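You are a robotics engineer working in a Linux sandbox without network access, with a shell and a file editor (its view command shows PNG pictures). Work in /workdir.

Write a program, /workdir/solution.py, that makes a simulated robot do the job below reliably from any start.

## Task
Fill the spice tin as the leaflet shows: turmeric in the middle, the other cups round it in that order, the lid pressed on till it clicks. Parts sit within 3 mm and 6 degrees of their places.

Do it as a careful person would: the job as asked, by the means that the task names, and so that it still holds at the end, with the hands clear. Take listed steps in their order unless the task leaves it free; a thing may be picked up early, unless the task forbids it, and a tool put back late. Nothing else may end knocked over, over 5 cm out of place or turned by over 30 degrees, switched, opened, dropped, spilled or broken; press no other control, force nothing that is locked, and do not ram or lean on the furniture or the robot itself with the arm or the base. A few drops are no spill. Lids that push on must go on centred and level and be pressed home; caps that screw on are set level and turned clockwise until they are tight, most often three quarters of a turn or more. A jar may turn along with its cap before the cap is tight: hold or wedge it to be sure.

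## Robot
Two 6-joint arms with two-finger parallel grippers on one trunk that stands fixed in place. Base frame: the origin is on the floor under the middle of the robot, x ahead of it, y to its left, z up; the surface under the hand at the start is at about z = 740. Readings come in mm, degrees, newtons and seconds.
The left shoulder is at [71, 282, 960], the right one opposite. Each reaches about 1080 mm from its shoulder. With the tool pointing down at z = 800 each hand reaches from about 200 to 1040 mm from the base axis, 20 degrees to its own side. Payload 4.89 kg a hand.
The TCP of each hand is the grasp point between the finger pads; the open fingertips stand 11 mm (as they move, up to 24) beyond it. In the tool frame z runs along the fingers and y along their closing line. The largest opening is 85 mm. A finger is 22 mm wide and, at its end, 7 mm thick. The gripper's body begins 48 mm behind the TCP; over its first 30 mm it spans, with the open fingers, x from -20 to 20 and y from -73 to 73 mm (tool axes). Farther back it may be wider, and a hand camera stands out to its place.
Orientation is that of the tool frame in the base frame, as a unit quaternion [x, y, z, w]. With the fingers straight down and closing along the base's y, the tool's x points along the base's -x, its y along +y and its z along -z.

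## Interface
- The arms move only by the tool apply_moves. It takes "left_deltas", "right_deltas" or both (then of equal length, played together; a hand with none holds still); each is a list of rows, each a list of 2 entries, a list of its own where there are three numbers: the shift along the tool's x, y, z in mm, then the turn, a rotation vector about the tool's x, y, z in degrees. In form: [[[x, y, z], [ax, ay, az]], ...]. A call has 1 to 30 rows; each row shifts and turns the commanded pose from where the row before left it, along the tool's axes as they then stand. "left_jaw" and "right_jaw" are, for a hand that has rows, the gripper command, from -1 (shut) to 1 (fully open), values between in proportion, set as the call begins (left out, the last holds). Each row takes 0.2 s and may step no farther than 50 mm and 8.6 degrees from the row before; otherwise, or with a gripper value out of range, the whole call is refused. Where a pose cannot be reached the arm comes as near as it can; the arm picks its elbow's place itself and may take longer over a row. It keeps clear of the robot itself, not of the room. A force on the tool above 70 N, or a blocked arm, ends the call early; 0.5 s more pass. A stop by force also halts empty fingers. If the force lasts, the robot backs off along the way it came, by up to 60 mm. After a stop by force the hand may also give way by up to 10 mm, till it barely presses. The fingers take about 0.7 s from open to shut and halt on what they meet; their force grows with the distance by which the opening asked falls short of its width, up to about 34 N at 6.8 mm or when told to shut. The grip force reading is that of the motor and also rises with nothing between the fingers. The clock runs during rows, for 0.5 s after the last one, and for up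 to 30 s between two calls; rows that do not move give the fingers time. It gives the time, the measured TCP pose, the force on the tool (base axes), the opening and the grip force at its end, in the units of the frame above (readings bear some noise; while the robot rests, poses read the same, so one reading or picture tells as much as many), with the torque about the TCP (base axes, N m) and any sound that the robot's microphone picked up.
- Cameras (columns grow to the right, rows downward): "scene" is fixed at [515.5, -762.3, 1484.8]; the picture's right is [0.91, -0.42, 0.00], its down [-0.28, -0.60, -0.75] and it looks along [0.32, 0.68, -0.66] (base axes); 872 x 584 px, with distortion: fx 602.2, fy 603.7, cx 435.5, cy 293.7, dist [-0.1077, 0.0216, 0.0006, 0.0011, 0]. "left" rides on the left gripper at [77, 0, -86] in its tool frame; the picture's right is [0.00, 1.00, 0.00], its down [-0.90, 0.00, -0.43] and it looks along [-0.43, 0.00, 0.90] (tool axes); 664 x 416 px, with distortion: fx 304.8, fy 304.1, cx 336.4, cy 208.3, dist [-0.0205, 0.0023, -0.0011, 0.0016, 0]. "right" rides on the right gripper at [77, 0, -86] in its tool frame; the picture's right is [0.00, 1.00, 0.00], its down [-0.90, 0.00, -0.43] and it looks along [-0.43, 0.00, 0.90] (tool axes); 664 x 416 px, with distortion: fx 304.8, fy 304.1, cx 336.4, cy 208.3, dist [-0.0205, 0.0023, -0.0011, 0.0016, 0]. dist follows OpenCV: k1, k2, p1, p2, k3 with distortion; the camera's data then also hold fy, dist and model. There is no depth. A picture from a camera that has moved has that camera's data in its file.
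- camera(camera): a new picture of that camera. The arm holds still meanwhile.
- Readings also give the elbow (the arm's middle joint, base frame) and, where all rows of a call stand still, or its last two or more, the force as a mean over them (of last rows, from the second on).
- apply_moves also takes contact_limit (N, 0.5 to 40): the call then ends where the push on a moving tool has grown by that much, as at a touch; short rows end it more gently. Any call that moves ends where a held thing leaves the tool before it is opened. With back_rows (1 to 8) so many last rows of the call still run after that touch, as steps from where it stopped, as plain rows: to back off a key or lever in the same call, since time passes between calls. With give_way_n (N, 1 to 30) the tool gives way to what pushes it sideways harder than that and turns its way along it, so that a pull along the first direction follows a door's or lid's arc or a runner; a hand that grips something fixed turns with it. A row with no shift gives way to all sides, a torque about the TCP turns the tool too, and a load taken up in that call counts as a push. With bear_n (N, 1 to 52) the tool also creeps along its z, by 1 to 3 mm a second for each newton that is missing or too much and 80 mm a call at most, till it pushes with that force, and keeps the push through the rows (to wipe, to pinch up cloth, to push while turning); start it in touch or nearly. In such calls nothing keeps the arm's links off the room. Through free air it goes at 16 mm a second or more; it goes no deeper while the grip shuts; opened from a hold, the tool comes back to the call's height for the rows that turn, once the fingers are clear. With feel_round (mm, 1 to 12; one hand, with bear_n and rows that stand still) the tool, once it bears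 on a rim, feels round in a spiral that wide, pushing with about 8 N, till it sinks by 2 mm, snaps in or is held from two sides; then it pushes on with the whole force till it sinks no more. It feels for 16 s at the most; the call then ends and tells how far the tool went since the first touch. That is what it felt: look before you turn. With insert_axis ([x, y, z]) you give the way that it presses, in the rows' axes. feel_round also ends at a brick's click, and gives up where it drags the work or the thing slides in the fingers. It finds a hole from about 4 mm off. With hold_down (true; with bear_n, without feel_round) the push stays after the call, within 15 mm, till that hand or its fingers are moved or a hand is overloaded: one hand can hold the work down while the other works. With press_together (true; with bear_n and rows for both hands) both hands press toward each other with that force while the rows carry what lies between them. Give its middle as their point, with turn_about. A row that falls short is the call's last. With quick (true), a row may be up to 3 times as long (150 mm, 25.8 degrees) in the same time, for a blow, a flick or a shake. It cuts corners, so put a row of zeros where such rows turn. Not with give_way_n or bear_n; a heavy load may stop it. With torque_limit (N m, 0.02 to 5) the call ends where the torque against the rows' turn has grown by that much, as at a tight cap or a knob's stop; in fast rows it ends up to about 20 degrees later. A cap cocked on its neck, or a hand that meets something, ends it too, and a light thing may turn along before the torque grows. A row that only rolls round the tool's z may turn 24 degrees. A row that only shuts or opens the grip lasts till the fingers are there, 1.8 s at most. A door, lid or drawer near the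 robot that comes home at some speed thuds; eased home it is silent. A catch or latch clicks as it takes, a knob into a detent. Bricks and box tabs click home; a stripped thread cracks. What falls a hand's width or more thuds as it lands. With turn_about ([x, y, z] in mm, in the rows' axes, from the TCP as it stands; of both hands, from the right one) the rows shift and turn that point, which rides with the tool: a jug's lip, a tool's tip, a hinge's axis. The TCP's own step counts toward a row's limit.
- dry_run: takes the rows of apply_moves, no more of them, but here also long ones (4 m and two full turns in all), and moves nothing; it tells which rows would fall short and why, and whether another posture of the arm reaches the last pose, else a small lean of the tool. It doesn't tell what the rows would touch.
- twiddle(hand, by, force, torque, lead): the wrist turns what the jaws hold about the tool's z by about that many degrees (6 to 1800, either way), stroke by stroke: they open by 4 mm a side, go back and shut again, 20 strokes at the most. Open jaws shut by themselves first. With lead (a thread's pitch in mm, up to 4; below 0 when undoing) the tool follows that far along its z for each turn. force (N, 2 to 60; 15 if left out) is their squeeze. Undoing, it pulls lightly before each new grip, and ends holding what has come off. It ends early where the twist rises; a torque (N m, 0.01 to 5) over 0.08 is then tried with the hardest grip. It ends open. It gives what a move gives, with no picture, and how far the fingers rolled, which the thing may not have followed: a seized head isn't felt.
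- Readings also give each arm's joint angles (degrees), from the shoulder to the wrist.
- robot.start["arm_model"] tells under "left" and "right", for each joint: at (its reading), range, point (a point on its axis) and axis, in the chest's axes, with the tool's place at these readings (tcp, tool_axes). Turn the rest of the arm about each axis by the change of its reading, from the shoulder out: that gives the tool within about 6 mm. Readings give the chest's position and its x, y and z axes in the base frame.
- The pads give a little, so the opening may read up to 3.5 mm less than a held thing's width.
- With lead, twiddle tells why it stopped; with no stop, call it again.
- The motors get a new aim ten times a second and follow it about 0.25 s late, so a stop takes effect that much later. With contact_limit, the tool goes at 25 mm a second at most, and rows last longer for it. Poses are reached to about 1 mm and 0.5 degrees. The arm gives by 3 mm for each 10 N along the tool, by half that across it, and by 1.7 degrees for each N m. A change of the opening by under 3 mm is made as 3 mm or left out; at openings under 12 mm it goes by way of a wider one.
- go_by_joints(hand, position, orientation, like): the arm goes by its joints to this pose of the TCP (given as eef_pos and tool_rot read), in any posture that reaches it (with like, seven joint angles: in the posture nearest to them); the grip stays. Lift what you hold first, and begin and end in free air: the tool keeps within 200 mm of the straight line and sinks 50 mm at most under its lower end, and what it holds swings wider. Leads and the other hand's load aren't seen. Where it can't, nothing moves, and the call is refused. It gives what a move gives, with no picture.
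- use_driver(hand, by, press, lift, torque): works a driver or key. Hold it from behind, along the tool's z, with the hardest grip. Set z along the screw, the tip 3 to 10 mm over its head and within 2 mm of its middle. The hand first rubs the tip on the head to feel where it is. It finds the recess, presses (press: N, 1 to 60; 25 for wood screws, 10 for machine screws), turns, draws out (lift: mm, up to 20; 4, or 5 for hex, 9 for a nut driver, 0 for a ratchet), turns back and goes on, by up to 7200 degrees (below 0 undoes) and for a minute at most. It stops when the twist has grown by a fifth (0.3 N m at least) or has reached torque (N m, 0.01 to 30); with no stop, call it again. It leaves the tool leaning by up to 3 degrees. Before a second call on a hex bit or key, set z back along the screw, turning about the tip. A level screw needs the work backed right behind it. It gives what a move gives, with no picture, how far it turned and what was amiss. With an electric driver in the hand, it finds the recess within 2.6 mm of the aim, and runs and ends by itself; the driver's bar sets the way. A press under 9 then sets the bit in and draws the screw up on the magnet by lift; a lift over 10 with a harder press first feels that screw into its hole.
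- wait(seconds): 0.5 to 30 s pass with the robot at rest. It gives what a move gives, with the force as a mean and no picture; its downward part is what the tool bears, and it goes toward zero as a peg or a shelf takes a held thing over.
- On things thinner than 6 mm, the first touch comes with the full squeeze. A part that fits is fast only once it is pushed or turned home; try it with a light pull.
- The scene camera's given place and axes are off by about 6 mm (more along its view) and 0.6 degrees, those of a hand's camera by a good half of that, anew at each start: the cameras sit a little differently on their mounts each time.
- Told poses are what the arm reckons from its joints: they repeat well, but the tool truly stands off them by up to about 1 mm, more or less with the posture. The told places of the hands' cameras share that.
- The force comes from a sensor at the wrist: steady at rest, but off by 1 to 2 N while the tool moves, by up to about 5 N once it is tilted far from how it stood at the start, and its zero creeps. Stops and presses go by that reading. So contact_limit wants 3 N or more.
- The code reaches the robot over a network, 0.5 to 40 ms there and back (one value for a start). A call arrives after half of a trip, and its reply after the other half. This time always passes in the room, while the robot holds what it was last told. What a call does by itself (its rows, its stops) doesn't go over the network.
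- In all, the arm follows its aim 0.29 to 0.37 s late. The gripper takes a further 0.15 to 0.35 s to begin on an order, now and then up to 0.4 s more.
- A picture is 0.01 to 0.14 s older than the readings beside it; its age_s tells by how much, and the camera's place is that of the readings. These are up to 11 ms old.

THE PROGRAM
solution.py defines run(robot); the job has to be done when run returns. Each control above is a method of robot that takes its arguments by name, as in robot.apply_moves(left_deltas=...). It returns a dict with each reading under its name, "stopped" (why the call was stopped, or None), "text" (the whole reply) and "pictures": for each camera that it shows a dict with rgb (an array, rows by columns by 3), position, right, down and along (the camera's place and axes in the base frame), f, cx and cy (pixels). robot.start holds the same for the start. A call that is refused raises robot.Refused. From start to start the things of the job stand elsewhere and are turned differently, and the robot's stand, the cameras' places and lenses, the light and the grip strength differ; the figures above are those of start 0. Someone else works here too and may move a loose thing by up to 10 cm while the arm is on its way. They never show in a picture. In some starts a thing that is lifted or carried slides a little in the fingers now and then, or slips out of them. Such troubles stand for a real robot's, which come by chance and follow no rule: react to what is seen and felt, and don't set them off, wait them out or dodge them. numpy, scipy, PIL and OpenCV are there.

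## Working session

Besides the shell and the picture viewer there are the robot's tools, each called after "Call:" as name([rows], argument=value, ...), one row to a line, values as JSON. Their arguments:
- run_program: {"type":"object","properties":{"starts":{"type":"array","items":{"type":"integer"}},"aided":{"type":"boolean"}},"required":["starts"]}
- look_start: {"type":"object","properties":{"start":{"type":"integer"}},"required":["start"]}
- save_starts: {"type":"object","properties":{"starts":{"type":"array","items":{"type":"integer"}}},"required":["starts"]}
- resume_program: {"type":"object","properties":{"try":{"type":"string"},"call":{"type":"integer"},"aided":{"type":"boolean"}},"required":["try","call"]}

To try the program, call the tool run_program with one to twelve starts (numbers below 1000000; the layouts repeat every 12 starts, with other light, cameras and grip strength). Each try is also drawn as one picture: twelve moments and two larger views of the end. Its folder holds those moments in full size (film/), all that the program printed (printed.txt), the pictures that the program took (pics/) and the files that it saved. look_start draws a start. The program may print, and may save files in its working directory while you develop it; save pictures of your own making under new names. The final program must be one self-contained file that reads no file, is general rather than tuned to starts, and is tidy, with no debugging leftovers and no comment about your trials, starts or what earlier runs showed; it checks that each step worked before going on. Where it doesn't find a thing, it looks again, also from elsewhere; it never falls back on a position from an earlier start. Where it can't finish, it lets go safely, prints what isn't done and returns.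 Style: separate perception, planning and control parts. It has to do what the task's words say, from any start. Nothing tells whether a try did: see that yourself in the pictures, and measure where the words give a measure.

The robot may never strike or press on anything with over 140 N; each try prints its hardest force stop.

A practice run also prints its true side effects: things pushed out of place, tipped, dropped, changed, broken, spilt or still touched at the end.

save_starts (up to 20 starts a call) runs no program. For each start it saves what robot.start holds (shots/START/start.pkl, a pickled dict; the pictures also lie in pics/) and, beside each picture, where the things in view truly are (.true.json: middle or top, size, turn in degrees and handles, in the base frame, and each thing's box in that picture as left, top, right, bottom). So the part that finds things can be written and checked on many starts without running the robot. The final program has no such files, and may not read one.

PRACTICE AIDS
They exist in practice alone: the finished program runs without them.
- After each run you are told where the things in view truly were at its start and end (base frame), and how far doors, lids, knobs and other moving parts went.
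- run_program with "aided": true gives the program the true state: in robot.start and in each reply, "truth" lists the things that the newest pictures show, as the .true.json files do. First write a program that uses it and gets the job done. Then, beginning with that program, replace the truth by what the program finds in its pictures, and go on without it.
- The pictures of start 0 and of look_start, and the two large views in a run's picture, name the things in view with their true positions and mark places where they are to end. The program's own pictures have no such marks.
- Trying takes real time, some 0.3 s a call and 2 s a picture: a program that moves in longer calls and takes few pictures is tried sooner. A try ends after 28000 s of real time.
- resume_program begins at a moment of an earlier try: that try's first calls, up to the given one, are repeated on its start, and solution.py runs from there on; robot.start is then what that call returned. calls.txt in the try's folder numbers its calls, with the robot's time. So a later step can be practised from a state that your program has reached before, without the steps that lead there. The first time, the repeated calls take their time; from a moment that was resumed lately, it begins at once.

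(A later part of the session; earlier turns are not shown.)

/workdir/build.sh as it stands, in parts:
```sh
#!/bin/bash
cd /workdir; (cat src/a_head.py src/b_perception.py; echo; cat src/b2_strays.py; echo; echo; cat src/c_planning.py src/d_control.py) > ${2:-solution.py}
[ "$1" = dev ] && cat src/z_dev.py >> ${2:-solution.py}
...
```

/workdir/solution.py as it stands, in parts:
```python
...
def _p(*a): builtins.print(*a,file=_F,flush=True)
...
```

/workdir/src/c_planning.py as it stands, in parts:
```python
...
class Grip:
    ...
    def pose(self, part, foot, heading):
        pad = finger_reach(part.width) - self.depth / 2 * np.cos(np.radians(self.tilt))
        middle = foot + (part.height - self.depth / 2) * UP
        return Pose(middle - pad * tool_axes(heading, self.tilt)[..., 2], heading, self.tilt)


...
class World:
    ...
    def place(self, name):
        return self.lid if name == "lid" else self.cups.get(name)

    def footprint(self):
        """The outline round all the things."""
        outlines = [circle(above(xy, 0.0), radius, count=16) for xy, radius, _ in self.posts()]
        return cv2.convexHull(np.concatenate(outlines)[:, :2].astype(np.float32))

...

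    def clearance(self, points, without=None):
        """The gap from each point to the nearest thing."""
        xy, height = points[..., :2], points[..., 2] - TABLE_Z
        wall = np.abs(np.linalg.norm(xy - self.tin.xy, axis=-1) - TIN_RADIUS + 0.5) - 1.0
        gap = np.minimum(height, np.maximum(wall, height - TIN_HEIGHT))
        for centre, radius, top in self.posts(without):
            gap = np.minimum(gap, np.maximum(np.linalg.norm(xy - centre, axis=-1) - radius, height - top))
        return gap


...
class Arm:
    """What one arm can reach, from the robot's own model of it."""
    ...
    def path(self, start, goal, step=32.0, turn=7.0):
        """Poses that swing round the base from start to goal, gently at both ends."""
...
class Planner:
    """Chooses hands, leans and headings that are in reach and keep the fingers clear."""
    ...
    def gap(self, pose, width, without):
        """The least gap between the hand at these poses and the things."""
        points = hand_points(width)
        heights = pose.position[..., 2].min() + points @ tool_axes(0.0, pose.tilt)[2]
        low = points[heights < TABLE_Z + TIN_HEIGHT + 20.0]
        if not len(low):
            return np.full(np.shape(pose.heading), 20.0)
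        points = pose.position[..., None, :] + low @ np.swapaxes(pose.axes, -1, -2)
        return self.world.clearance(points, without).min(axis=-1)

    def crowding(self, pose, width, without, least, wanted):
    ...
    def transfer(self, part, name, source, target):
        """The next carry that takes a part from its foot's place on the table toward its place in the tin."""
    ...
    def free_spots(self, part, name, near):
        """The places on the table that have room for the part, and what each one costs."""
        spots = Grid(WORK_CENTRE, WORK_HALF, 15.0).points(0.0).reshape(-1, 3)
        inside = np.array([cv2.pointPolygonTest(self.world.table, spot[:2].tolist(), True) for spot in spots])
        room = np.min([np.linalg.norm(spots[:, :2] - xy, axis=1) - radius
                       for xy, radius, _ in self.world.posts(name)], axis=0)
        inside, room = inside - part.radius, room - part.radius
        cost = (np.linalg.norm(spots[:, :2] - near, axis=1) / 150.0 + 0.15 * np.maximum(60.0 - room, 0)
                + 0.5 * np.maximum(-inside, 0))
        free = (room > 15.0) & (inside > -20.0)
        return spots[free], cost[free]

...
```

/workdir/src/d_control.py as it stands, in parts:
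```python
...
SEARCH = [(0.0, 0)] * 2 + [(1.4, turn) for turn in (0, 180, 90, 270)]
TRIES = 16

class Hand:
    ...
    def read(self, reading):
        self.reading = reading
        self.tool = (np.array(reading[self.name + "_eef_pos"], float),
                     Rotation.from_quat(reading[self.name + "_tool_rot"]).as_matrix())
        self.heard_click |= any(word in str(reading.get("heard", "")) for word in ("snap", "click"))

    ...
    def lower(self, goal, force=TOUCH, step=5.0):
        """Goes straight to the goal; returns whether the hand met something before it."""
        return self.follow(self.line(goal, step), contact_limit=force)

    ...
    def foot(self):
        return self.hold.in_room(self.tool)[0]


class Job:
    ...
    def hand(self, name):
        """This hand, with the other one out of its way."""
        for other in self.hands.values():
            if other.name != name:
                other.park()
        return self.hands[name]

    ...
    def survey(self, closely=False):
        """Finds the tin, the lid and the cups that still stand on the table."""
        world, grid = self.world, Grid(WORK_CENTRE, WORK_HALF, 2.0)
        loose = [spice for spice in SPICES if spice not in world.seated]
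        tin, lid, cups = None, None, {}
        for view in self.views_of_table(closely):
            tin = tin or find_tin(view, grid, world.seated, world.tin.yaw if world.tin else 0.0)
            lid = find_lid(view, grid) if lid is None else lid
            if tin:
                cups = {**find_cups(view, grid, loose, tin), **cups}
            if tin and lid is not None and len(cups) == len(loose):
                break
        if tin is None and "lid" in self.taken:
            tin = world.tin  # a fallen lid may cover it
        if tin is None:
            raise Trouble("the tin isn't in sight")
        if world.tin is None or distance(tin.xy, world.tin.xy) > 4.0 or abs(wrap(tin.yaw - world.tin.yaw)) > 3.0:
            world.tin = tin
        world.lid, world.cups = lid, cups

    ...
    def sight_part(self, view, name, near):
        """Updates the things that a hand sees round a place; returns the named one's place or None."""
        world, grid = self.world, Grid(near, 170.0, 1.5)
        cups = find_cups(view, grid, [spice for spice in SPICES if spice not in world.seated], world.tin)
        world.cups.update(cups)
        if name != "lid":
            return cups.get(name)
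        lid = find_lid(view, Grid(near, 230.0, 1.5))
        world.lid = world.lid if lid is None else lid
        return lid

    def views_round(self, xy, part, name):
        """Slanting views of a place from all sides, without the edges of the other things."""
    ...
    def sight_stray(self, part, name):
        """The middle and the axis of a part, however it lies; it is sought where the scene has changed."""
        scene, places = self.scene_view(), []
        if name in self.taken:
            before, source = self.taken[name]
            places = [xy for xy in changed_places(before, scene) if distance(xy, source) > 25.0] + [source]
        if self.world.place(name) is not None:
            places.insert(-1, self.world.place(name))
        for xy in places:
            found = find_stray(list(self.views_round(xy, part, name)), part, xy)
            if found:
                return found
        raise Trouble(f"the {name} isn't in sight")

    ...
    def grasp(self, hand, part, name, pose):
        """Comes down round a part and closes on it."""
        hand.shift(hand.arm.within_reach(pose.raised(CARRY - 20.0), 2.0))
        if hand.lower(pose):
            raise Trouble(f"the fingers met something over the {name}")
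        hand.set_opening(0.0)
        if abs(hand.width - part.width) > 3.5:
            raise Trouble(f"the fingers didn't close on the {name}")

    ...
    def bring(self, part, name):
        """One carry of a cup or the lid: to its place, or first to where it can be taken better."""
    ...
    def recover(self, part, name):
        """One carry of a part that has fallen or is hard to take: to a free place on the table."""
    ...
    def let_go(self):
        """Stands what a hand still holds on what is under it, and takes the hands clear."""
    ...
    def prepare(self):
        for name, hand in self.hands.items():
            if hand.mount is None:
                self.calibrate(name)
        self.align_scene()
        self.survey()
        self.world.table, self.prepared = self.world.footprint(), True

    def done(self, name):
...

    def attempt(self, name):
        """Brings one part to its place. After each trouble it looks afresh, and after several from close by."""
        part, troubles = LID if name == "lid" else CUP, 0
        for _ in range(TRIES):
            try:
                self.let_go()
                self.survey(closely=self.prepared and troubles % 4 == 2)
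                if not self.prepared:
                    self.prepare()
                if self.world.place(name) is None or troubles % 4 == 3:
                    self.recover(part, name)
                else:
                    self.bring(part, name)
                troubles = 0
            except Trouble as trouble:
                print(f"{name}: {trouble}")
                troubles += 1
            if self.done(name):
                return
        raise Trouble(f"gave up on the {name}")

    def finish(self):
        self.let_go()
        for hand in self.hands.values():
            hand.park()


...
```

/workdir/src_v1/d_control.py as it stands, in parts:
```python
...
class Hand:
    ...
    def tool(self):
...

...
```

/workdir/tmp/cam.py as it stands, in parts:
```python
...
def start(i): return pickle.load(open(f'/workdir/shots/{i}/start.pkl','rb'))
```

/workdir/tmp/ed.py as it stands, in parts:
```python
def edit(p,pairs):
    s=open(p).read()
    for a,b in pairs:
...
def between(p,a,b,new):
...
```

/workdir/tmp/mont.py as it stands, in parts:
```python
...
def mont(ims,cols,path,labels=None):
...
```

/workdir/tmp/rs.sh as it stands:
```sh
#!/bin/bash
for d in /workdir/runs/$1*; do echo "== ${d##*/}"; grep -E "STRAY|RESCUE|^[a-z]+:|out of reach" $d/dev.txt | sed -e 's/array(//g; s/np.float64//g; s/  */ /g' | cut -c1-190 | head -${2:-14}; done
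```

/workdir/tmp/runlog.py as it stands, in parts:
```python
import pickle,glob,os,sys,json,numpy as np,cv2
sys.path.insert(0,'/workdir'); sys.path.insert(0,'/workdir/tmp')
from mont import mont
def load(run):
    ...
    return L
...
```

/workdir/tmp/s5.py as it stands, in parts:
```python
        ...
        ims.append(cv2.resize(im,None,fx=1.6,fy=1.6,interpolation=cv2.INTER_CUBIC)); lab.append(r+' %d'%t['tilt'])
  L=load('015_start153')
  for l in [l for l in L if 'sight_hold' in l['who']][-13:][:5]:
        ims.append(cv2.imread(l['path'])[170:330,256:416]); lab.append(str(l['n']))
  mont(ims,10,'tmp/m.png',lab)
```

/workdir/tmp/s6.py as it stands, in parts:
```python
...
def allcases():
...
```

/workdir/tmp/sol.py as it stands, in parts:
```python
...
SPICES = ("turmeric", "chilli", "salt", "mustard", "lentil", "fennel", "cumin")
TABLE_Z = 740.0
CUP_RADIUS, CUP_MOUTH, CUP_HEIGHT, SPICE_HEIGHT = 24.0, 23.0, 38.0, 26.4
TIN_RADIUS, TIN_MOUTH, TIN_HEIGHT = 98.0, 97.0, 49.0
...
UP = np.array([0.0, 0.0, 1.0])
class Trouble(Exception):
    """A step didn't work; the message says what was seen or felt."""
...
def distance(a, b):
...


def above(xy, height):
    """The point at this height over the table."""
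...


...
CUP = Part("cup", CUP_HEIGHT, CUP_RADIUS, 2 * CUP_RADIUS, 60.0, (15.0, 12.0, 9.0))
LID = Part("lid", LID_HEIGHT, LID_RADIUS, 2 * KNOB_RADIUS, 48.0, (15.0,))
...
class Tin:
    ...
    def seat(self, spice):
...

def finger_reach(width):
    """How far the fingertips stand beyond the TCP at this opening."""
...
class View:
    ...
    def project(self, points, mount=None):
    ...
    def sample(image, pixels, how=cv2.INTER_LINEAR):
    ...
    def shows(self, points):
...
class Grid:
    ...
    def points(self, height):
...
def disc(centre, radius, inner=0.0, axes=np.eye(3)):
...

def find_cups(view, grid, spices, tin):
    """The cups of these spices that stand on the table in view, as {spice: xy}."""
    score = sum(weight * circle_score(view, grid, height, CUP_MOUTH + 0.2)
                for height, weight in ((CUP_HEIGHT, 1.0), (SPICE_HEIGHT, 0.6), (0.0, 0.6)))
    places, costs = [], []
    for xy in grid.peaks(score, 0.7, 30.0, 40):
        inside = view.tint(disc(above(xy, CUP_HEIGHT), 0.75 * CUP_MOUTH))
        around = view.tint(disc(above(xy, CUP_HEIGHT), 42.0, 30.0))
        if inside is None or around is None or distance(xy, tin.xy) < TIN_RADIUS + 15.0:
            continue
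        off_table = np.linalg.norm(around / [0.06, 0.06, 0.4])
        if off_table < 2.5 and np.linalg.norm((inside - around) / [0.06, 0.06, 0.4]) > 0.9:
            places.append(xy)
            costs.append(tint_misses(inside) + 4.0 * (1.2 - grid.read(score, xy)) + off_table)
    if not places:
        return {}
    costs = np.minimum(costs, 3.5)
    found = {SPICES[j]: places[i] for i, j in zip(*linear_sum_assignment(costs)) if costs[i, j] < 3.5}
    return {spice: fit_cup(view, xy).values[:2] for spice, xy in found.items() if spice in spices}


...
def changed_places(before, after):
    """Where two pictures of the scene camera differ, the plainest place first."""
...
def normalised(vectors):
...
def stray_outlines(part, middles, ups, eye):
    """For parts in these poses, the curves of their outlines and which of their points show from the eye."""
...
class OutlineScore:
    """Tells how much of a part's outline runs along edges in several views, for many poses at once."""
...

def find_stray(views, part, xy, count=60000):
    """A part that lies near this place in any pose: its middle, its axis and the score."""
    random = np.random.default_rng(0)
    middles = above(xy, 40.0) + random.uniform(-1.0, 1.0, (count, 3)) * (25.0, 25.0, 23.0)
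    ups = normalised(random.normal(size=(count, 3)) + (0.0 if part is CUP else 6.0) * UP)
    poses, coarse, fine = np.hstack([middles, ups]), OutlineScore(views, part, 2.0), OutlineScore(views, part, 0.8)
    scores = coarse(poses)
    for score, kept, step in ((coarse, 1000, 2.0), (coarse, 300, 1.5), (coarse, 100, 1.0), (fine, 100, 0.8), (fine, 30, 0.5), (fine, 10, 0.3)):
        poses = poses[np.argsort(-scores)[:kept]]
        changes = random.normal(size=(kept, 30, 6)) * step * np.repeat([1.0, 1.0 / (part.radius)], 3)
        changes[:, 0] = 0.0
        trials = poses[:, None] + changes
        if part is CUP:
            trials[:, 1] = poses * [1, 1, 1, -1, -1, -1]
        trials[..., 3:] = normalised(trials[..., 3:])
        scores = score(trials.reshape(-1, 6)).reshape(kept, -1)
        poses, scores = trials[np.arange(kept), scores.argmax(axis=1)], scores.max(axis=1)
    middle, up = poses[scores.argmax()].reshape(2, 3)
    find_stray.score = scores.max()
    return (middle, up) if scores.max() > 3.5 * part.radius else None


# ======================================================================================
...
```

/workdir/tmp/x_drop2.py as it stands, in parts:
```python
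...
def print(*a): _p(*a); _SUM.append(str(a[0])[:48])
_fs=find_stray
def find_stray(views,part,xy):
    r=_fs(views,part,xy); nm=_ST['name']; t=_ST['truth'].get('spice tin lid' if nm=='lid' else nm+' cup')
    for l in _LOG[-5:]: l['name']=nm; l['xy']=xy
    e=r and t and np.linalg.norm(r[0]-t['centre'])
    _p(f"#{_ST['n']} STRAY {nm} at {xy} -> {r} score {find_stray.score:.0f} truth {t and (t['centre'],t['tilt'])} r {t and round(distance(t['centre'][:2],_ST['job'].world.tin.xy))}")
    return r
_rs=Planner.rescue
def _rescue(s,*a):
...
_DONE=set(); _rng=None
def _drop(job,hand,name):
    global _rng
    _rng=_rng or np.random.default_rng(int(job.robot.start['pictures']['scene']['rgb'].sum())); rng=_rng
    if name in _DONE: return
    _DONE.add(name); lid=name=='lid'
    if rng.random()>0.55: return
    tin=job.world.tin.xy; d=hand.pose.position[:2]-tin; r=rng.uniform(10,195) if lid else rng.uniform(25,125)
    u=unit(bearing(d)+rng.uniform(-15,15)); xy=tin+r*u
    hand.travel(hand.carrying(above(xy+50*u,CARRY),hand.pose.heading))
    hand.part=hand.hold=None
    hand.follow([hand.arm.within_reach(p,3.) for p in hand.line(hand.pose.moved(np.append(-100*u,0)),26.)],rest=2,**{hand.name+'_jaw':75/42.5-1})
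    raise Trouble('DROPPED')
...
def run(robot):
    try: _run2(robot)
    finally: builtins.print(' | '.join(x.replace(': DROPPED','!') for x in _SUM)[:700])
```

```bash
cd /workdir && python3 - <<'E'
import sys; sys.path.insert(0,'/workdir/tmp')
from ed import *
edit('src/c_planning.py',[
('''    def clearance(self, points, without=None):
        """The gap from each point to the nearest thing."""
        xy, height = points[..., :2], points[..., 2] - TABLE_Z
        wall = np.abs(np.linalg.norm(xy - self.tin.xy, axis=-1) - TIN_RADIUS + 0.5) - 1.0
''','''    def clearance(self, points, tips, without):
        """The gap from each point of a hand to the nearest thing. It keeps to its tips' side of the tin's wall."""
        xy, height = points[..., :2], points[..., 2] - TABLE_Z
        out, tips_out = (np.linalg.norm(place[..., :2] - self.tin.xy, axis=-1) for place in (points, tips))
        wall = np.where(tips_out < TIN_RADIUS, TIN_MOUTH - 0.5 - out, out - TIN_RADIUS - 0.5)
'''),
('''        points = pose.position[..., None, :] + low @ np.swapaxes(pose.axes, -1, -2)
        return self.world.clearance(points, without).min(axis=-1)
''','''        points, tips = (pose.position[..., None, :] + local @ np.swapaxes(pose.axes, -1, -2)
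                        for local in (low, [finger_reach(width) * UP]))
        return self.world.clearance(points, tips, without).min(axis=-1)
'''),
('''    def footprint(self):
''','''    def inside_table(self, xy):
        return cv2.pointPolygonTest(self.table, xy[:2].tolist(), True)

    def footprint(self):
'''),
('''np.array([cv2.pointPolygonTest(self.world.table, spot[:2].tolist(), True) for spot in spots])''','''np.array([self.world.inside_table(spot) for spot in spots])'''),
])
edit('src/b_perception.py',[
('''def find_cups(view, grid, spices, tin):
    """The cups of these spices that stand on the table in view, as {spice: xy}."""
''','''def find_cups(view, grid, spices, others):
    """The cups of these spices that stand on the table in view, away from the tin and the lid; as {spice: xy}."""
'''),
('''distance(xy, tin.xy) < TIN_RADIUS + 15.0:''','''any(distance(xy, other) < TIN_RADIUS + 15.0 for other in others):'''),
])
edit('src/d_control.py',[
('find_cups(view, grid, loose, tin)','find_cups(view, grid, loose, [tin.xy] if lid is None else [tin.xy, lid])'),
('''        cups = find_cups(view, grid, [spice for spice in SPICES if spice not in world.seated], world.tin)
''','''        cups = find_cups(view, grid, [spice for spice in SPICES if spice not in world.seated], [world.tin.xy])
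'''),
('''            places = [xy for xy in changed_places(before, scene) if distance(xy, source) > 25.0] + [source]
''','''            places = [xy for xy in changed_places(before, scene)
                      if distance(xy, source) > 25.0 and self.world.inside_table(xy) > -160.0] + [source]
'''),
('find_stray(list(self.views_round(xy, part, name)), part, xy)','find_stray(list(self.views_round(xy, part, name)), part, name, xy)'),
('''        if hand.lower(pose):
            raise Trouble(f"the fingers met something over the {name}")
''','''        if hand.lower(pose) and hand.tool[0][2] > pose.position[2] + 4.0:
            raise Trouble(f"the fingers met something over the {name}")
'''),
('TRIES = 16','TRIES = 20'),
])
between('src/d_control.py','    def attempt(','    def finish(','''    def attempt(self, name):
        """Brings one part to its place. After each trouble it looks afresh, and more closely if it can't be lifted."""
        part, misses = LID if name == "lid" else CUP, 0
        for _ in range(TRIES):
            taken = self.taken.get(name)
            try:
                self.let_go()
                self.survey(closely=self.prepared and misses % 4 == 2)
                if not self.prepared:
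                    self.prepare()
                if self.world.place(name) is None or (misses % 2 == 1 and (taken or misses > 1)):
                    self.recover(part, name)
                else:
                    self.bring(part, name)
            except Trouble as trouble:
                print(f"{name}: {trouble}")
            if self.done(name):
                return
            misses = misses + 1 if self.taken.get(name) is taken else 0
        raise Trouble(f"gave up on the {name}")

''')
edit('src/b2_strays.py',[('def find_stray(views, part, xy, count=60000):','''def mouth_evidence(views, spice, middle, up):
    """How much more the end of a cup that this axis points to looks like its mouth than like its steel foot."""
    side = normalised(np.cross(up, views[0].axes[2]))
    axes, end, evidence = np.stack([side, np.cross(up, side), up], axis=1), middle + up * CUP_HEIGHT / 2, 0.0
    for view in views:
        facing, tint = normalised(view.position - end) @ up, view.tint(disc(end, 0.75 * CUP_MOUTH, axes=axes))
        if facing > 0.25 and tint is not None:
            filled = np.linalg.norm(tint[:2]) > 0.28 or tint[2] < -0.9
            evidence += facing if filled else -facing
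    return evidence


def find_stray(views, part, name, xy, count=60000):'''),
('''    find_stray.score = scores.max()
''','''    find_stray.score = scores.max()
    if part is CUP and name != "salt" and mouth_evidence(views, name, middle, up) < mouth_evidence(views, name, middle, -up):
        up = -up
''')])
edit('tmp/x_drop2.py',[('def find_stray(views,part,xy):','def find_stray(views,part,name,xy):'),('_fs(views,part,xy)','_fs(views,part,name,xy)')])
E
python3 - <<'E'
s=open('/workdir/tmp/x_drop2.py').read()
s=s.replace("""    if name in _DONE: return
    _DONE.add(name); lid=name=='lid'
    if rng.random()>0.55: return
""","""    lid=False
    if name!='salt': return
    _DONE.add(len(_DONE))
    if len(_DONE)>5: raise StopIteration
""").replace("    return r\n_rs","""    if r and t and abs(t['tilt']-90)>8 and (t['tilt']-90)*r[1][2]>0: r=(r[0],-r[1]); _p('STRAY flipped by truth')
    return r\n_rs""").replace("    finally: builtins","    except StopIteration: pass\n    finally: builtins").replace("rng.uniform(25,125)","rng.uniform(55,135)").replace("TRIES","TRIES")
open('/workdir/tmp/x_salt.py','w').write(s+'\nTRIES=30\n')
E
cp tmp/sol.py tmp/sol_old.py; ./build.sh plain tmp/sol.py; cat > tmp/p2.py <<'E'
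import sys,pickle; sys.path.insert(0,'/workdir/tmp')
from runlog import *
import sol,sol_old
st=pickle.load(open('/workdir/shots/0/start.pkl','rb'))
for s in (120,122,123,125,126,127,128,129,131,132,134,135):
    d=load('012_start%d'%s)[9]['world']; out=[]
    for k in range(8):
        R=[]
        for m in (sol_old,sol):
            w=m.World(m.Tin(*d['tin']),d['lid'],dict(d['cups']),[]); w.table=w.footprint(); w.seated=list(m.SPICES[:k]); w.cups={x:w.cups[x] for x in m.SPICES[k:]}
            name=(m.SPICES+('lid',))[k]
            t=m.Planner({h:m.Arm(st,h) for h in ('left','right')},w).transfer(m.LID if k==7 else m.CUP,name,m.above(w.place(name),0),m.above(w.tin.xy,40) if k==7 else m.above(w.tin.seat(name),5))
            R.append((t.grip.hand[0],t.grip.tilt,t.grip.depth,float(t.place_heading),t.rest is not None))
        if R[0]!=R[1]: out.append((k,R))
    print(s,out)
E
python3 tmp/p2.py; ./build.sh dev && cat tmp/x_salt.py >> solution.py && python3 -m py_compile solution.py
```

```text
120 [(2, [('r', -25.0, 12.0, -84.0, False), ('l', -40.0, 15.0, 108.0, False)])]
122 []
123 []
125 []
126 []
127 []
128 []
129 []
131 []
132 [(2, [('r', -25.0, 12.0, -84.0, False), ('l', -40.0, 15.0, 108.0, False)])]
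134 [(5, [('l', -33.0, 15.0, 136.0, False), ('l', -33.0, 9.0, 140.0, False)])]
135 []
```

Call:
run_program(starts=[159,160,161,162,163,164], aided=true)

```text
start 159: the program ran to its end; ended at 386 s after 185 calls; force stops 0; side effects: masala salt is still touched; picture: runs/016_start159/film.png
truly, at the start (base frame, mm): spice tin middle [855.0, -62.0, 764.0], turned -88.0 degrees; turmeric cup middle [708.0, 219.0, 759.0], turned 180.0 degrees; chilli cup middle [997.0, 83.0, 759.0], turned -4.0 degrees; salt cup middle [807.0, 375.0, 759.0], turned -40.0 degrees; mustard cup middle [950.0, 316.0, 759.0], turned 54.0 degrees; lentil cup middle [803.0, 85.0, 759.0], turned 71.0 degrees; fennel cup middle [807.0, 172.0, 759.0], turned -62.0 degrees; cumin cup middle [888.0, 123.0, 759.0], turned -120.0 degrees; spice tin lid middle [794.0, -371.0, 757.0], turned -30.0 degrees
truly, at the end (base frame, mm): spice tin middle [856.0, -62.0, 764.0], turned -88.0 degrees; turmeric cup middle [855.0, -62.0, 764.0], turned 160.0 degrees; chilli cup middle [915.0, -60.0, 764.0], turned -8.0 degrees; salt cup middle [777.0, -168.0, 823.0], turned -164.0 degrees; mustard cup middle [950.0, 316.0, 759.0], turned 54.0 degrees; lentil cup middle [803.0, 85.0, 759.0], turned 71.0 degrees; fennel cup middle [807.0, 172.0, 759.0], turned -62.0 degrees; cumin cup middle [888.0, 123.0, 759.0], turned -120.0 degrees; spice tin lid middle [794.0, -371.0, 757.0], turned -30.0 degrees; leaflet middle [1151.0, -45.0, 873.0], turned -87.0 degrees
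salt! | salt! | salt! | salt! | salt!

start 160: the program ran to its end; ended at 254 s after 130 calls; force stops 0; side effects: masala salt is still touched; picture: runs/016_start160/film.png
truly, at the start (base frame, mm): spice tin middle [858.0, 84.0, 764.0], turned -98.0 degrees; turmeric cup middle [655.0, 93.0, 759.0], turned -173.0 degrees; chilli cup middle [655.0, 304.0, 759.0], turned 60.0 degrees; salt cup middle [909.0, 276.0, 759.0], turned -31.0 degrees; mustard cup middle [801.0, 318.0, 759.0], turned 88.0 degrees; lentil cup middle [1020.0, 324.0, 759.0], turned -20.0 degrees; fennel cup middle [880.0, 417.0, 759.0], turned -122.0 degrees; cumin cup middle [628.0, 200.0, 759.0], turned 107.0 degrees; spice tin lid middle [886.0, -223.0, 757.0], turned -117.0 degrees
truly, at the end (base frame, mm): spice tin middle [858.0, 84.0, 764.0], turned -98.0 degrees; turmeric cup middle [859.0, 84.0, 764.0], turned -169.0 degrees; chilli cup middle [917.0, 77.0, 764.0], turned 45.0 degrees; salt cup middle [827.0, 204.0, 823.0], turned -5.0 degrees; mustard cup middle [801.0, 318.0, 759.0], turned 88.0 degrees; lentil cup middle [1020.0, 324.0, 759.0], turned -20.0 degrees; cumin cup middle [628.0, 200.0, 759.0], turned 107.0 degrees; spice tin lid middle [886.0, -223.0, 757.0], turned -117.0 degrees; leaflet middle [1166.0, 53.0, 873.0], turned -90.0 degrees
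salt! | salt! | salt! | salt! | salt!

start 161: the program ran to its end; ended at 371 s after 170 calls; force stops 0; side effects: masala salt is still touched; picture: runs/016_start161/film.png
truly, at the start (base frame, mm): spice tin middle [774.0, 4.0, 764.0], turned -89.0 degrees; turmeric cup middle [661.0, 231.0, 759.0], turned 142.0 degrees; chilli cup middle [925.0, -88.0, 759.0], turned -101.0 degrees; salt cup middle [965.0, 149.0, 759.0], turned 55.0 degrees; mustard cup middle [771.0, 166.0, 759.0], turned -109.0 degrees; lentil cup middle [644.0, 341.0, 759.0], turned 76.0 degrees; fennel cup middle [863.0, 264.0, 759.0], turned -59.0 degrees; cumin cup middle [873.0, 449.0, 759.0], turned -167.0 degrees; spice tin lid middle [710.0, -308.0, 757.0], turned 178.0 degrees
truly, at the end (base frame, mm): spice tin middle [774.0, 4.0, 764.0], turned -89.0 degrees; turmeric cup middle [774.0, 3.0, 764.0], turned 126.0 degrees; chilli cup middle [834.0, 5.0, 764.0], turned -93.0 degrees; salt cup middle [836.0, 129.0, 822.0], turned -87.0 degrees; mustard cup middle [771.0, 166.0, 759.0], turned -109.0 degrees; lentil cup middle [644.0, 341.0, 759.0], turned 76.0 degrees; cumin cup middle [873.0, 449.0, 759.0], turned -167.0 degrees; spice tin lid middle [710.0, -308.0, 757.0], turned 178.0 degrees; leaflet middle [1128.0, -78.0, 873.0], turned -88.0 degrees
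salt! | salt! | salt! | salt! | salt!

start 162: the program ran to its end; ended at 511 s after 232 calls; force stops 0; side effects: masala salt is still touched; picture: runs/016_start162/film.png
truly, at the start (base frame, mm): spice tin middle [835.0, 0.0, 764.0], turned -90.0 degrees; turmeric cup middle [812.0, 220.0, 759.0], turned -53.0 degrees; chilli cup middle [982.0, 23.0, 759.0], turned -14.0 degrees; salt cup middle [980.0, 186.0, 759.0], turned 53.0 degrees; mustard cup middle [673.0, -25.0, 759.0], turned 121.0 degrees; lentil cup middle [655.0, 79.0, 759.0], turned -128.0 degrees; fennel cup middle [927.0, 338.0, 759.0], turned -67.0 degrees; cumin cup middle [686.0, 225.0, 759.0], turned -85.0 degrees; spice tin lid middle [754.0, -251.0, 757.0], turned 11.0 degrees
truly, at the end (base frame, mm): spice tin middle [835.0, 0.0, 764.0], turned -90.0 degrees; turmeric cup middle [836.0, -1.0, 764.0], turned -69.0 degrees; chilli cup middle [896.0, 0.0, 764.0], turned -6.0 degrees; salt cup middle [829.0, 250.0, 823.0], turned -109.0 degrees; mustard cup middle [673.0, -25.0, 759.0], turned 121.0 degrees; lentil cup middle [655.0, 79.0, 759.0], turned -128.0 degrees; fennel cup middle [927.0, 338.0, 759.0], turned -67.0 degrees; cumin cup middle [686.0, 225.0, 759.0], turned -85.0 degrees; spice tin lid middle [754.0, -251.0, 757.0], turned 11.0 degrees; leaflet middle [1154.0, -6.0, 873.0], turned -92.0 degrees
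turmeric: the cup has left the fingers | salt! | salt! | salt! | salt! | salt! | salt: the salt isn't where it was | salt: the salt isn't where it was | salt: the cup has left the fingers

start 163: the program ran to its end; ended at 772 s after 348 calls; force stops 0; side effects: masala salt is still touched; picture: runs/016_start163/film.png
truly, at the start (base frame, mm): spice tin middle [874.0, 20.0, 764.0], turned -92.0 degrees; turmeric cup middle [929.0, 198.0, 759.0], turned -135.0 degrees; chilli cup middle [715.0, 372.0, 759.0], turned -172.0 degrees; salt cup middle [1004.0, 356.0, 759.0], turned 42.0 degrees; mustard cup middle [768.0, 274.0, 759.0], turned -14.0 degrees; lentil cup middle [922.0, 298.0, 759.0], turned 154.0 degrees; fennel cup middle [844.0, 295.0, 759.0], turned 112.0 degrees; cumin cup middle [1022.0, -43.0, 759.0], turned -69.0 degrees; spice tin lid middle [904.0, -273.0, 757.0], turned -120.0 degrees
truly, at the end (base frame, mm): spice tin middle [874.0, 20.0, 764.0], turned -92.0 degrees; turmeric cup middle [874.0, 20.0, 764.0], turned -147.0 degrees; chilli cup middle [934.0, 17.0, 764.0], turned 164.0 degrees; salt cup middle [824.0, 135.0, 823.0], turned 157.0 degrees; mustard cup middle [768.0, 274.0, 759.0], turned -14.0 degrees; lentil cup middle [922.0, 298.0, 759.0], turned 154.0 degrees; cumin cup middle [1022.0, -43.0, 759.0], turned -69.0 degrees; spice tin lid middle [904.0, -273.0, 757.0], turned -120.0 degrees; leaflet middle [1199.0, -7.0, 873.0], turned -88.0 degrees
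salt: the cup has left the fingers | salt! | salt! | salt: the salt isn't where it was | salt: the cup has left the fingers | salt: the fingers didn't close on the salt | salt: the salt isn't where it was | salt: the fingers didn't close on the salt | salt! | salt: the cup has left the fingers | salt: the cup has left the fingers | salt! | salt: the cup has left the fingers

start 164: the program ran to its end; ended at 596 s after 271 calls; force stops 0; side effects: masala salt is still touched; picture: runs/016_start164/film.png
truly, at the start (base frame, mm): spice tin middle [868.0, -38.0, 764.0], turned -72.0 degrees; turmeric cup middle [648.0, 181.0, 759.0], turned 140.0 degrees; chilli cup middle [699.0, 367.0, 759.0], turned 3.0 degrees; salt cup middle [938.0, 290.0, 759.0], turned -25.0 degrees; mustard cup middle [694.0, 55.0, 759.0], turned 45.0 degrees; lentil cup middle [753.0, 254.0, 759.0], turned -5.0 degrees; fennel cup middle [966.0, 396.0, 759.0], turned 2.0 degrees; cumin cup middle [738.0, 179.0, 759.0], turned 23.0 degrees; spice tin lid middle [773.0, -356.0, 757.0], turned 140.0 degrees
truly, at the end (base frame, mm): spice tin middle [868.0, -37.0, 764.0], turned -72.0 degrees; turmeric cup middle [868.0, -37.0, 764.0], turned 119.0 degrees; chilli cup middle [925.0, -18.0, 764.0], turned -5.0 degrees; salt cup middle [729.0, -138.0, 823.0], turned 67.0 degrees; mustard cup middle [694.0, 55.0, 759.0], turned 45.0 degrees; lentil cup middle [753.0, 254.0, 759.0], turned -5.0 degrees; fennel cup middle [966.0, 396.0, 759.0], turned 2.0 degrees; cumin cup middle [738.0, 179.0, 759.0], turned 23.0 degrees; spice tin lid middle [773.0, -356.0, 757.0], turned 140.0 degrees; leaflet middle [1155.0, -72.0, 873.0], turned -92.0 degrees
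salt! | salt! | salt: the salt isn't where it was | salt! | salt: the salt isn't where it was | salt! | salt!
```

```bash
cd /workdir && tmp/rs.sh 016 60 | grep -v DROPPED | sed -e 's/salt at \[[^]]*\] -> //; s/rest \[[^]]*\]//' | cut -c1-125; cd tmp; sed -i 's/lab.append(r+. %d.%t\[.tilt.\])/lab.append(r+" %d"%t["tilt"])/' s5.py; python3 - <<'E'
s=open('s5.py').read()
i=s.index("  L=load('015_start153')"); j=s.index("  mont(ims,10")
open('s5.py','w').write(s[:i]+s[j:].replace("'tmp/m.png'","'/workdir/tmp/m.png'"))
E
python3 s5.py 016
```

```text
== 016_start159
#108 STRAY None score 22 truth ([823.0, -10.0, 775.0], 70) r 62
#119 STRAY ([823.23, -10.83, 774.54]), [ 0.11, -0.93, 0.34])) score 159 truth ([823.0, -10.0, 775.0], 70) r 62
#119 RESCUE right w48.0 o60.0 pick [825.06 -26.7 791.26] h96.0 t22.0  h-28.0 t-48.0
== 016_start160
== 016_start161
#126 STRAY ([881.25, 69.24, 767.88]), [0.59, 0.41, 0.7 ])) score 186 truth ([881.0, 70.0, 768.0], 45) r 126
#126 RESCUE left w48.0 o60.0 pick [878.93 67.55 781.38] h-144.0 t-12.0  h72.0 t-50.0
== 016_start162
turmeric: the cup has left the fingers
salt: the salt isn't where it was
#151 STRAY None score 63 truth ([953.0, 79.0, 764.0], 90) r 142
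#162 STRAY None score 77 truth ([953.0, 79.0, 764.0], 90) r 142
#173 STRAY ([953.37, 80.25, 763.86]), [0.82, 0.58, 0.02])) score 183 truth ([953.0, 79.0, 764.0], 90) r 142
#173 RESCUE left w48.0 o60.0 pick [948.65 76.82 776.37] h-144.0 t-25.0  h-12.0 t-24.0
salt: the salt isn't where it was
#202 STRAY ([814.5 , 210.55, 763.84]), [-0.98, 0.22, -0. ])) score 171 truth ([815.0, 210.0, 764.0], 90) r 210
#202 RESCUE left w48.0 o60.0 pick [807.35 212.07 775.55] h-12.0 t32.0  h52.0 t-50.0
salt: the cup has left the fingers
== 016_start163
salt: the cup has left the fingers
#127 STRAY ([906.09, 71.52, 774.77]), [-0.63, -0.76, 0.19])) score 154 truth ([907.0, 72.0, 775.0], 79) r 62
#127 RESCUE left w38.0 o44.0 pick [904.36 76.02 808.16] h-40.0 t11.0  h-120.0 t-18.0
salt: the salt isn't where it was
#158 STRAY ([945.25, 196.12, 763.93]), [-0.87, 0.49, 0.04])) score 170 truth ([946.0, 196.0, 764.0], 90) r 191
#158 RESCUE left w48.0 o60.0 pick [938.8 199.55 775.63] h-28.0 t32.0  h100.0 t-50.0
salt: the cup has left the fingers
salt: the fingers didn't close on the salt
#206 STRAY ([994.12, 274.77, 764.64]), [-0.01, 1. , 0.01])) score 170 truth ([995.0, 274.0, 764.0], 90) r 282
#206 RESCUE left w38.0 o50.0 pick [991.25 274.63 791.38] h0.0 t11.0  h72.0 t0.0
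salt: the salt isn't where it was
#240 STRAY ([917.86, 192.54, 763.38]), [-0.95, 0.31, 0. ])) score 171 truth ([919.0, 193.0, 764.0], 90) r 179
#240 RESCUE left w48.0 o60.0 pick [910.99 195.04 775.09] h-20.0 t32.0  h48.0 t-50.0
salt: the fingers didn't close on the salt
#272 STRAY ([817.76, 207.71, 757.55]), [-0.05, -0.01, 1. ])) score 208 truth ([816.0, 207.0, 759.0], 0) r 196
#272 RESCUE left w48.0 o60.0 pick [815.23 206.99 771.1 ] h16.0 t11.0  h-8.0 t8.0
salt: the cup has left the fingers
salt: the cup has left the fingers
salt: the cup has left the fingers
== 016_start164
#106 STRAY ([880.7 , 21.5 , 774.22]), [-0.06, -0.99, -0.11])) score 133 truth ([881.0, 22.0, 775.0], 97) r 61
#106 RESCUE right w48.0 o60.0 pick [880.14 25.7 787.2 ] h80.0 t32.0  h-4.0 t-50.0
salt: the salt isn't where it was
#147 STRAY ([726.01, -86.43, 763.59]), [-0.92, -0.38, 0.01])) score 202 truth ([727.0, -87.0, 764.0], 90) r 149
#147 RESCUE right w48.0 o60.0 pick [719.33 -89.4 775.29] h24.0 t32.0  h64.0 t-50.0
#200 STRAY ([809.68, -56.02, 774.02]), [0.86, 0.5 , 0.06])) score 142 truth ([810.0, -57.0, 775.0], 87) r 61
#200 RESCUE right w48.0 o60.0 pick [819.6 -50.25 788.54] h32.0 t0.0  h-148.0 t-4.0
salt: the salt isn't where it was
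#228 STRAY ([ 695.98, -106.11, 764.1 ]), [-0.86, -0.51, 0. ])) score 202 truth ([697.0, -107.0, 764.0], 90) r 184
#228 RESCUE right w48.0 o60.0 pick [ 689.78 -109.99 775.81] h32.0 t32.0  h64.0 t-50.0
```

View /workdir/tmp/m.png

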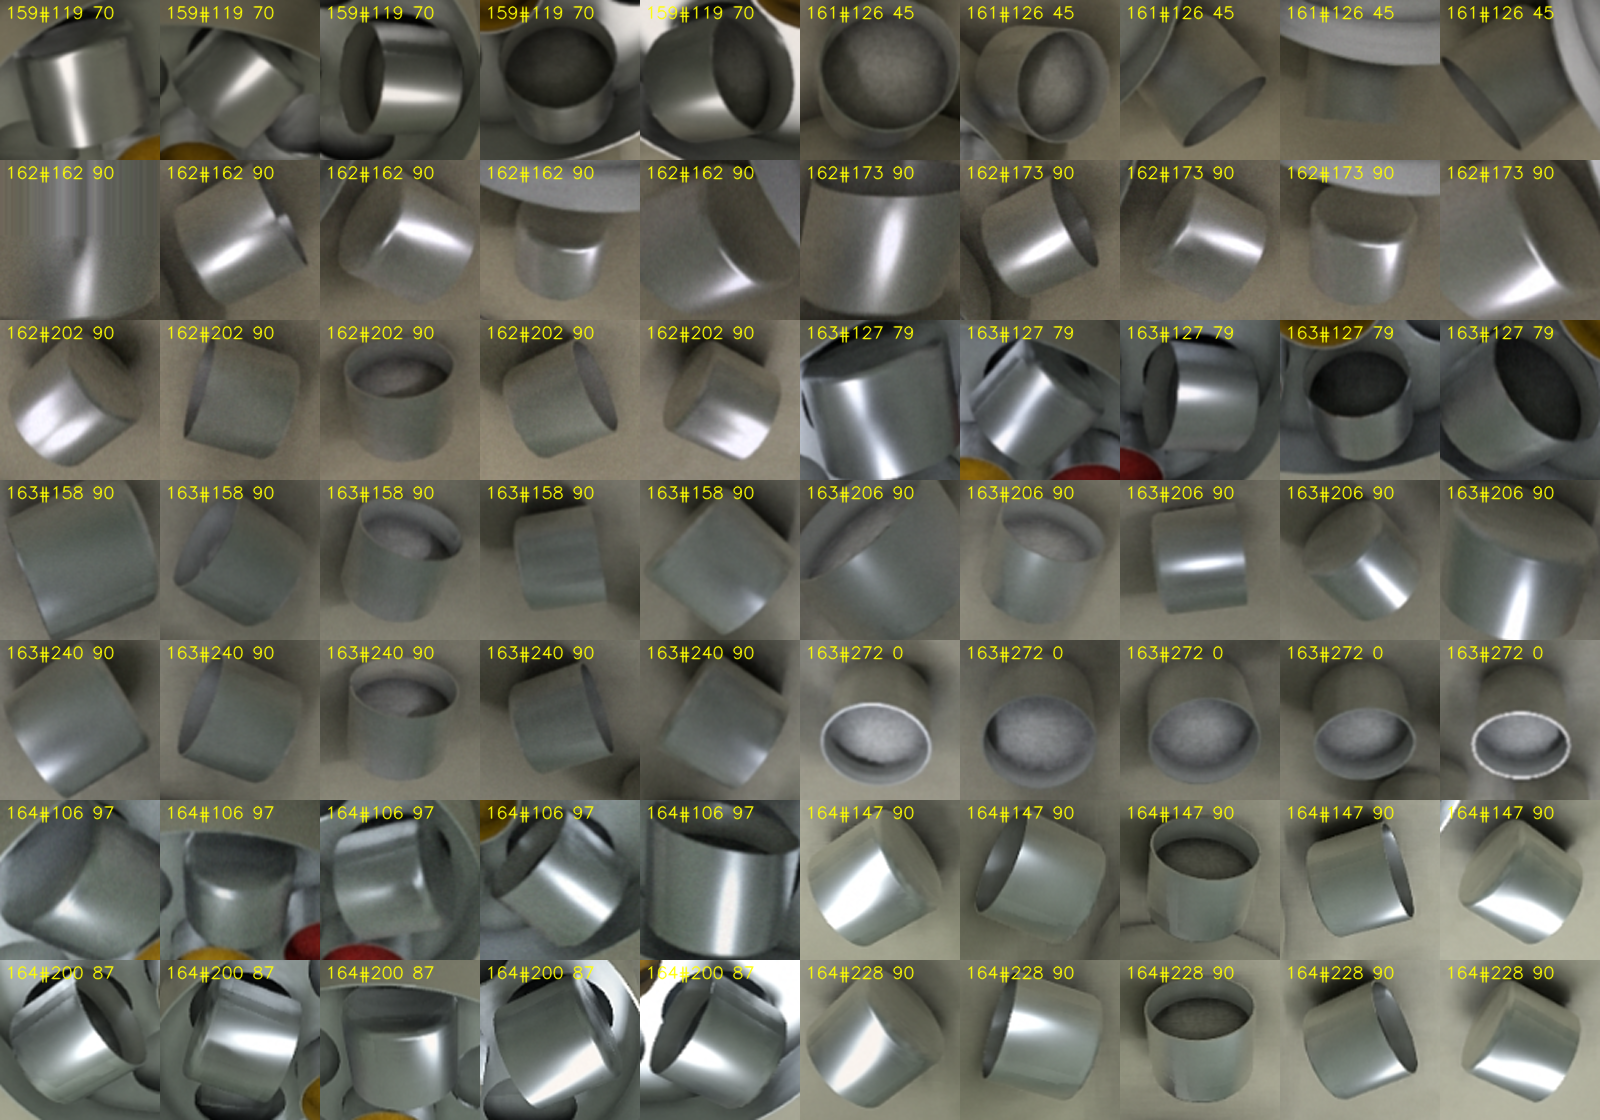

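```bash
cd /workdir && tmp/rs.sh 016_start159 60 | grep None | cut -c1-120; tmp/rs.sh 016_start162 60 | grep STRAY | cut -c1-60;  grep -B12 "#272 STRAY" runs/016_start163/dev.txt | cut -c1-200; grep PLAN runs/016_start162/dev.txt | cut -c1-50 | tail -8; cat > tmp/s7.py <<'E'
from s6 import *
import sol
for r,nm,t,views,world,xy in allcases():
    if nm not in('salt','mustard') or not t or distance(xy,t['centre'][:2])>40 or (nm=='mustard' and t['tilt']!=180): continue
    f=find_stray(views,CUP,'salt',np.array(t['centre'][:2]))
    if not f: continue
    m,u=f; l=np.degrees(np.arccos(u[2]))
    if abs(l-t['tilt'])>abs(180-l-t['tilt'])+10: u=-u
    print('\n',r,nm,t['tilt'],end='')
    for bp in (0.,1.):
      sol.BANDPASS=bp; S=OutlineScore(views,CUP,0.8)
      for nme,w in (('  M',u),('  F',-u)):
        tot=n=0
        for v,sl in zip(views,S.slants):
            pts,seen=stray_outlines(CUP,m[None],w[None],v.position); px=v.project(pts); d=np.gradient(px,axis=2)[0,1]; a=v.sample(sl,px)[0,1]; L=np.hypot(*d.T)
            k=seen[0,1]&v.shows(pts)[0,1]
            tot+=(k*(a[:,0]*(d[:,1]**2-d[:,0]**2)-2*a[:,1]*d[:,0]*d[:,1])/L).sum(); n+=(k*L).sum()
        print(nme,'%5.2f/%3.0f'%(tot/max(n,1),n),end='')
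    sol.BANDPASS=0.
E
cd tmp; python3 s7.py 015 016
```

```text
#108 STRAY salt at [812. 344.] -> None score 22 truth ([823.0, -10.0, 775.0], 70) r 62
#151 STRAY salt at [940. 138.] -> None score 63 truth ([953.
#162 STRAY salt at [956. 34.] -> None score 77 truth ([953.0
#173 STRAY salt at [958.32 80.62] -> ([953.37, 80.25, 763.86
#202 STRAY salt at [814. 192.] -> ([814.5 , 210.55, 763.84])
#183 PLAN salt [994.11 278.35] Transfer(grip=Grip(hand='left', tilt=22.0, depth=15.0), pick_heading=np.float64(0.0), place_heading=np.float64(-76.0), rest=None)
salt: the fingers didn't close on the salt
#206 STRAY salt at [998. 256.] -> (array([994.12, 274.77, 764.64]), array([-0.01,  1.  ,  0.01])) score 170 truth ([995.0, 274.0, 764.0], 90) r 282
#206 RESCUE left w38.0 o50.0 pick [991.25 274.63 791.38] h0.0 t11.0 rest [920.84 197.14 791.03] h72.0 t0.0
   #213 left [920.6, 197.1, 792.1] F[-0.1, 0.2, 1.2] w37.4 ['stopped in row 16 (lef: the force on the tool changed by as much as ']
#221 PLAN salt [922.83 202.25] Transfer(grip=Grip(hand='left', tilt=22.0, depth=15.0), pick_heading=np.float64(-4.0), place_heading=np.float64(-76.0), rest=None)
salt: the salt isn't where it was
#240 STRAY salt at [918. 168.] -> (array([917.86, 192.54, 763.38]), array([-0.95,  0.31,  0.  ])) score 171 truth ([919.0, 193.0, 764.0], 90) r 179
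#240 RESCUE left w48.0 o60.0 pick [910.99 195.04 775.09] h-20.0 t32.0 rest [762.07 172.86 771.05] h48.0 t-50.0
   #248 left [761.8, 173.2, 770.4] F[-0.2, -1.3, 0.8] w47.2 ['stopped in row 16 (lef: the force on the tool changed by as much as ']
#252 PLAN salt [755.42 168.33] Transfer(grip=Grip(hand='left', tilt=22.0, depth=15.0), pick_heading=np.float64(-8.0), place_heading=np.float64(-76.0), rest=None)
salt: the fingers didn't close on the salt
#272 STRAY salt at [824. 178.] -> (array([817.76, 207.71, 757.55]), array([-0.05, -0.01,  1.  ])) score 208 truth ([816.0, 207.0, 759.0], 0) r 196
#87 PLAN salt [938.85 185.07] Transfer(grip=Grip(h
#99 PLAN salt [905.99 106.47] Transfer(grip=Grip(h
#111 PLAN salt [922.87 101.58] Transfer(grip=Grip(
#123 PLAN salt [942.4  107.74] Transfer(grip=Grip(
#135 PLAN salt [958.37  80.39] Transfer(grip=Grip(
#186 PLAN salt [818.49 208.07] Transfer(grip=Grip(
#214 PLAN salt [813.94 211.35] Transfer(grip=Grip(
#225 PLAN salt [827.89 249.57] Transfer(grip=Grip(

 153#165 salt 180  M  0.00/  0  F  0.20/368  M  0.00/  0  F -0.00/368
 153#239 salt 180  M  0.00/  0  F  0.23/364  M  0.00/  0  F  0.02/364
 154#273 mustard 180  M  0.00/  0  F  0.24/361  M  0.00/  0  F  0.04/361
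 154#333 mustard 180  M  0.00/  0  F  0.22/362  M  0.00/  0  F  0.02/362
 159#119 salt 70  M  0.87/184  F  0.98/ 13  M  0.30/184  F  0.61/ 13
 161#126 salt 45  M  0.82/194  F  0.00/  0  M  0.21/194  F  0.00/  0
 162#173 salt 90  M  0.93/ 81  F  0.10/163  M  0.61/ 81  F  0.02/163
 162#202 salt 90  M  0.72/ 64  F  0.15/ 83  M  0.24/ 64  F -0.02/ 83
 163#127 salt 79  M  0.89/188  F  0.72/ 79  M  0.36/188  F  0.24/ 79
 163#158 salt 90  M  0.46/105  F  0.00/  0  M  0.05/105  F  0.00/  0
 163#206 salt 90  M  0.48/136  F  0.04/122  M -0.15/136  F -0.08/122
 163#240 salt 90  M  0.82/ 64  F  0.00/  0  M  0.23/ 64  F  0.00/  0
 163#272 salt 0  M  0.73/360  F  0.00/  0  M  0.13/360  F  0.00/  0
 164#106 salt 97  M  0.59/ 94  F  0.08/126  M  0.13/ 94  F -0.01/126
 164#147 salt 90  M  0.86/ 88  F  0.09/102  M  0.15/ 88  F -0.07/102
 164#200 salt 87  M  0.85/ 67  F -0.02/ 56  M  0.23/ 67  F -0.04/ 56
 164#228 salt 90  M  0.83/ 84  F  0.38/ 85  M  0.18/ 84  F  0.22/ 85
 145 salt 0  M  0.66/222  F  0.00/  0  M  0.07/222  F  0.00/  0
 146 salt 180  M  0.00/  0  F  0.02/113  M  0.00/  0  F -0.07/113
 147 salt 55  M  0.70/130  F  0.00/  0  M  0.20/130  F  0.00/  0
```

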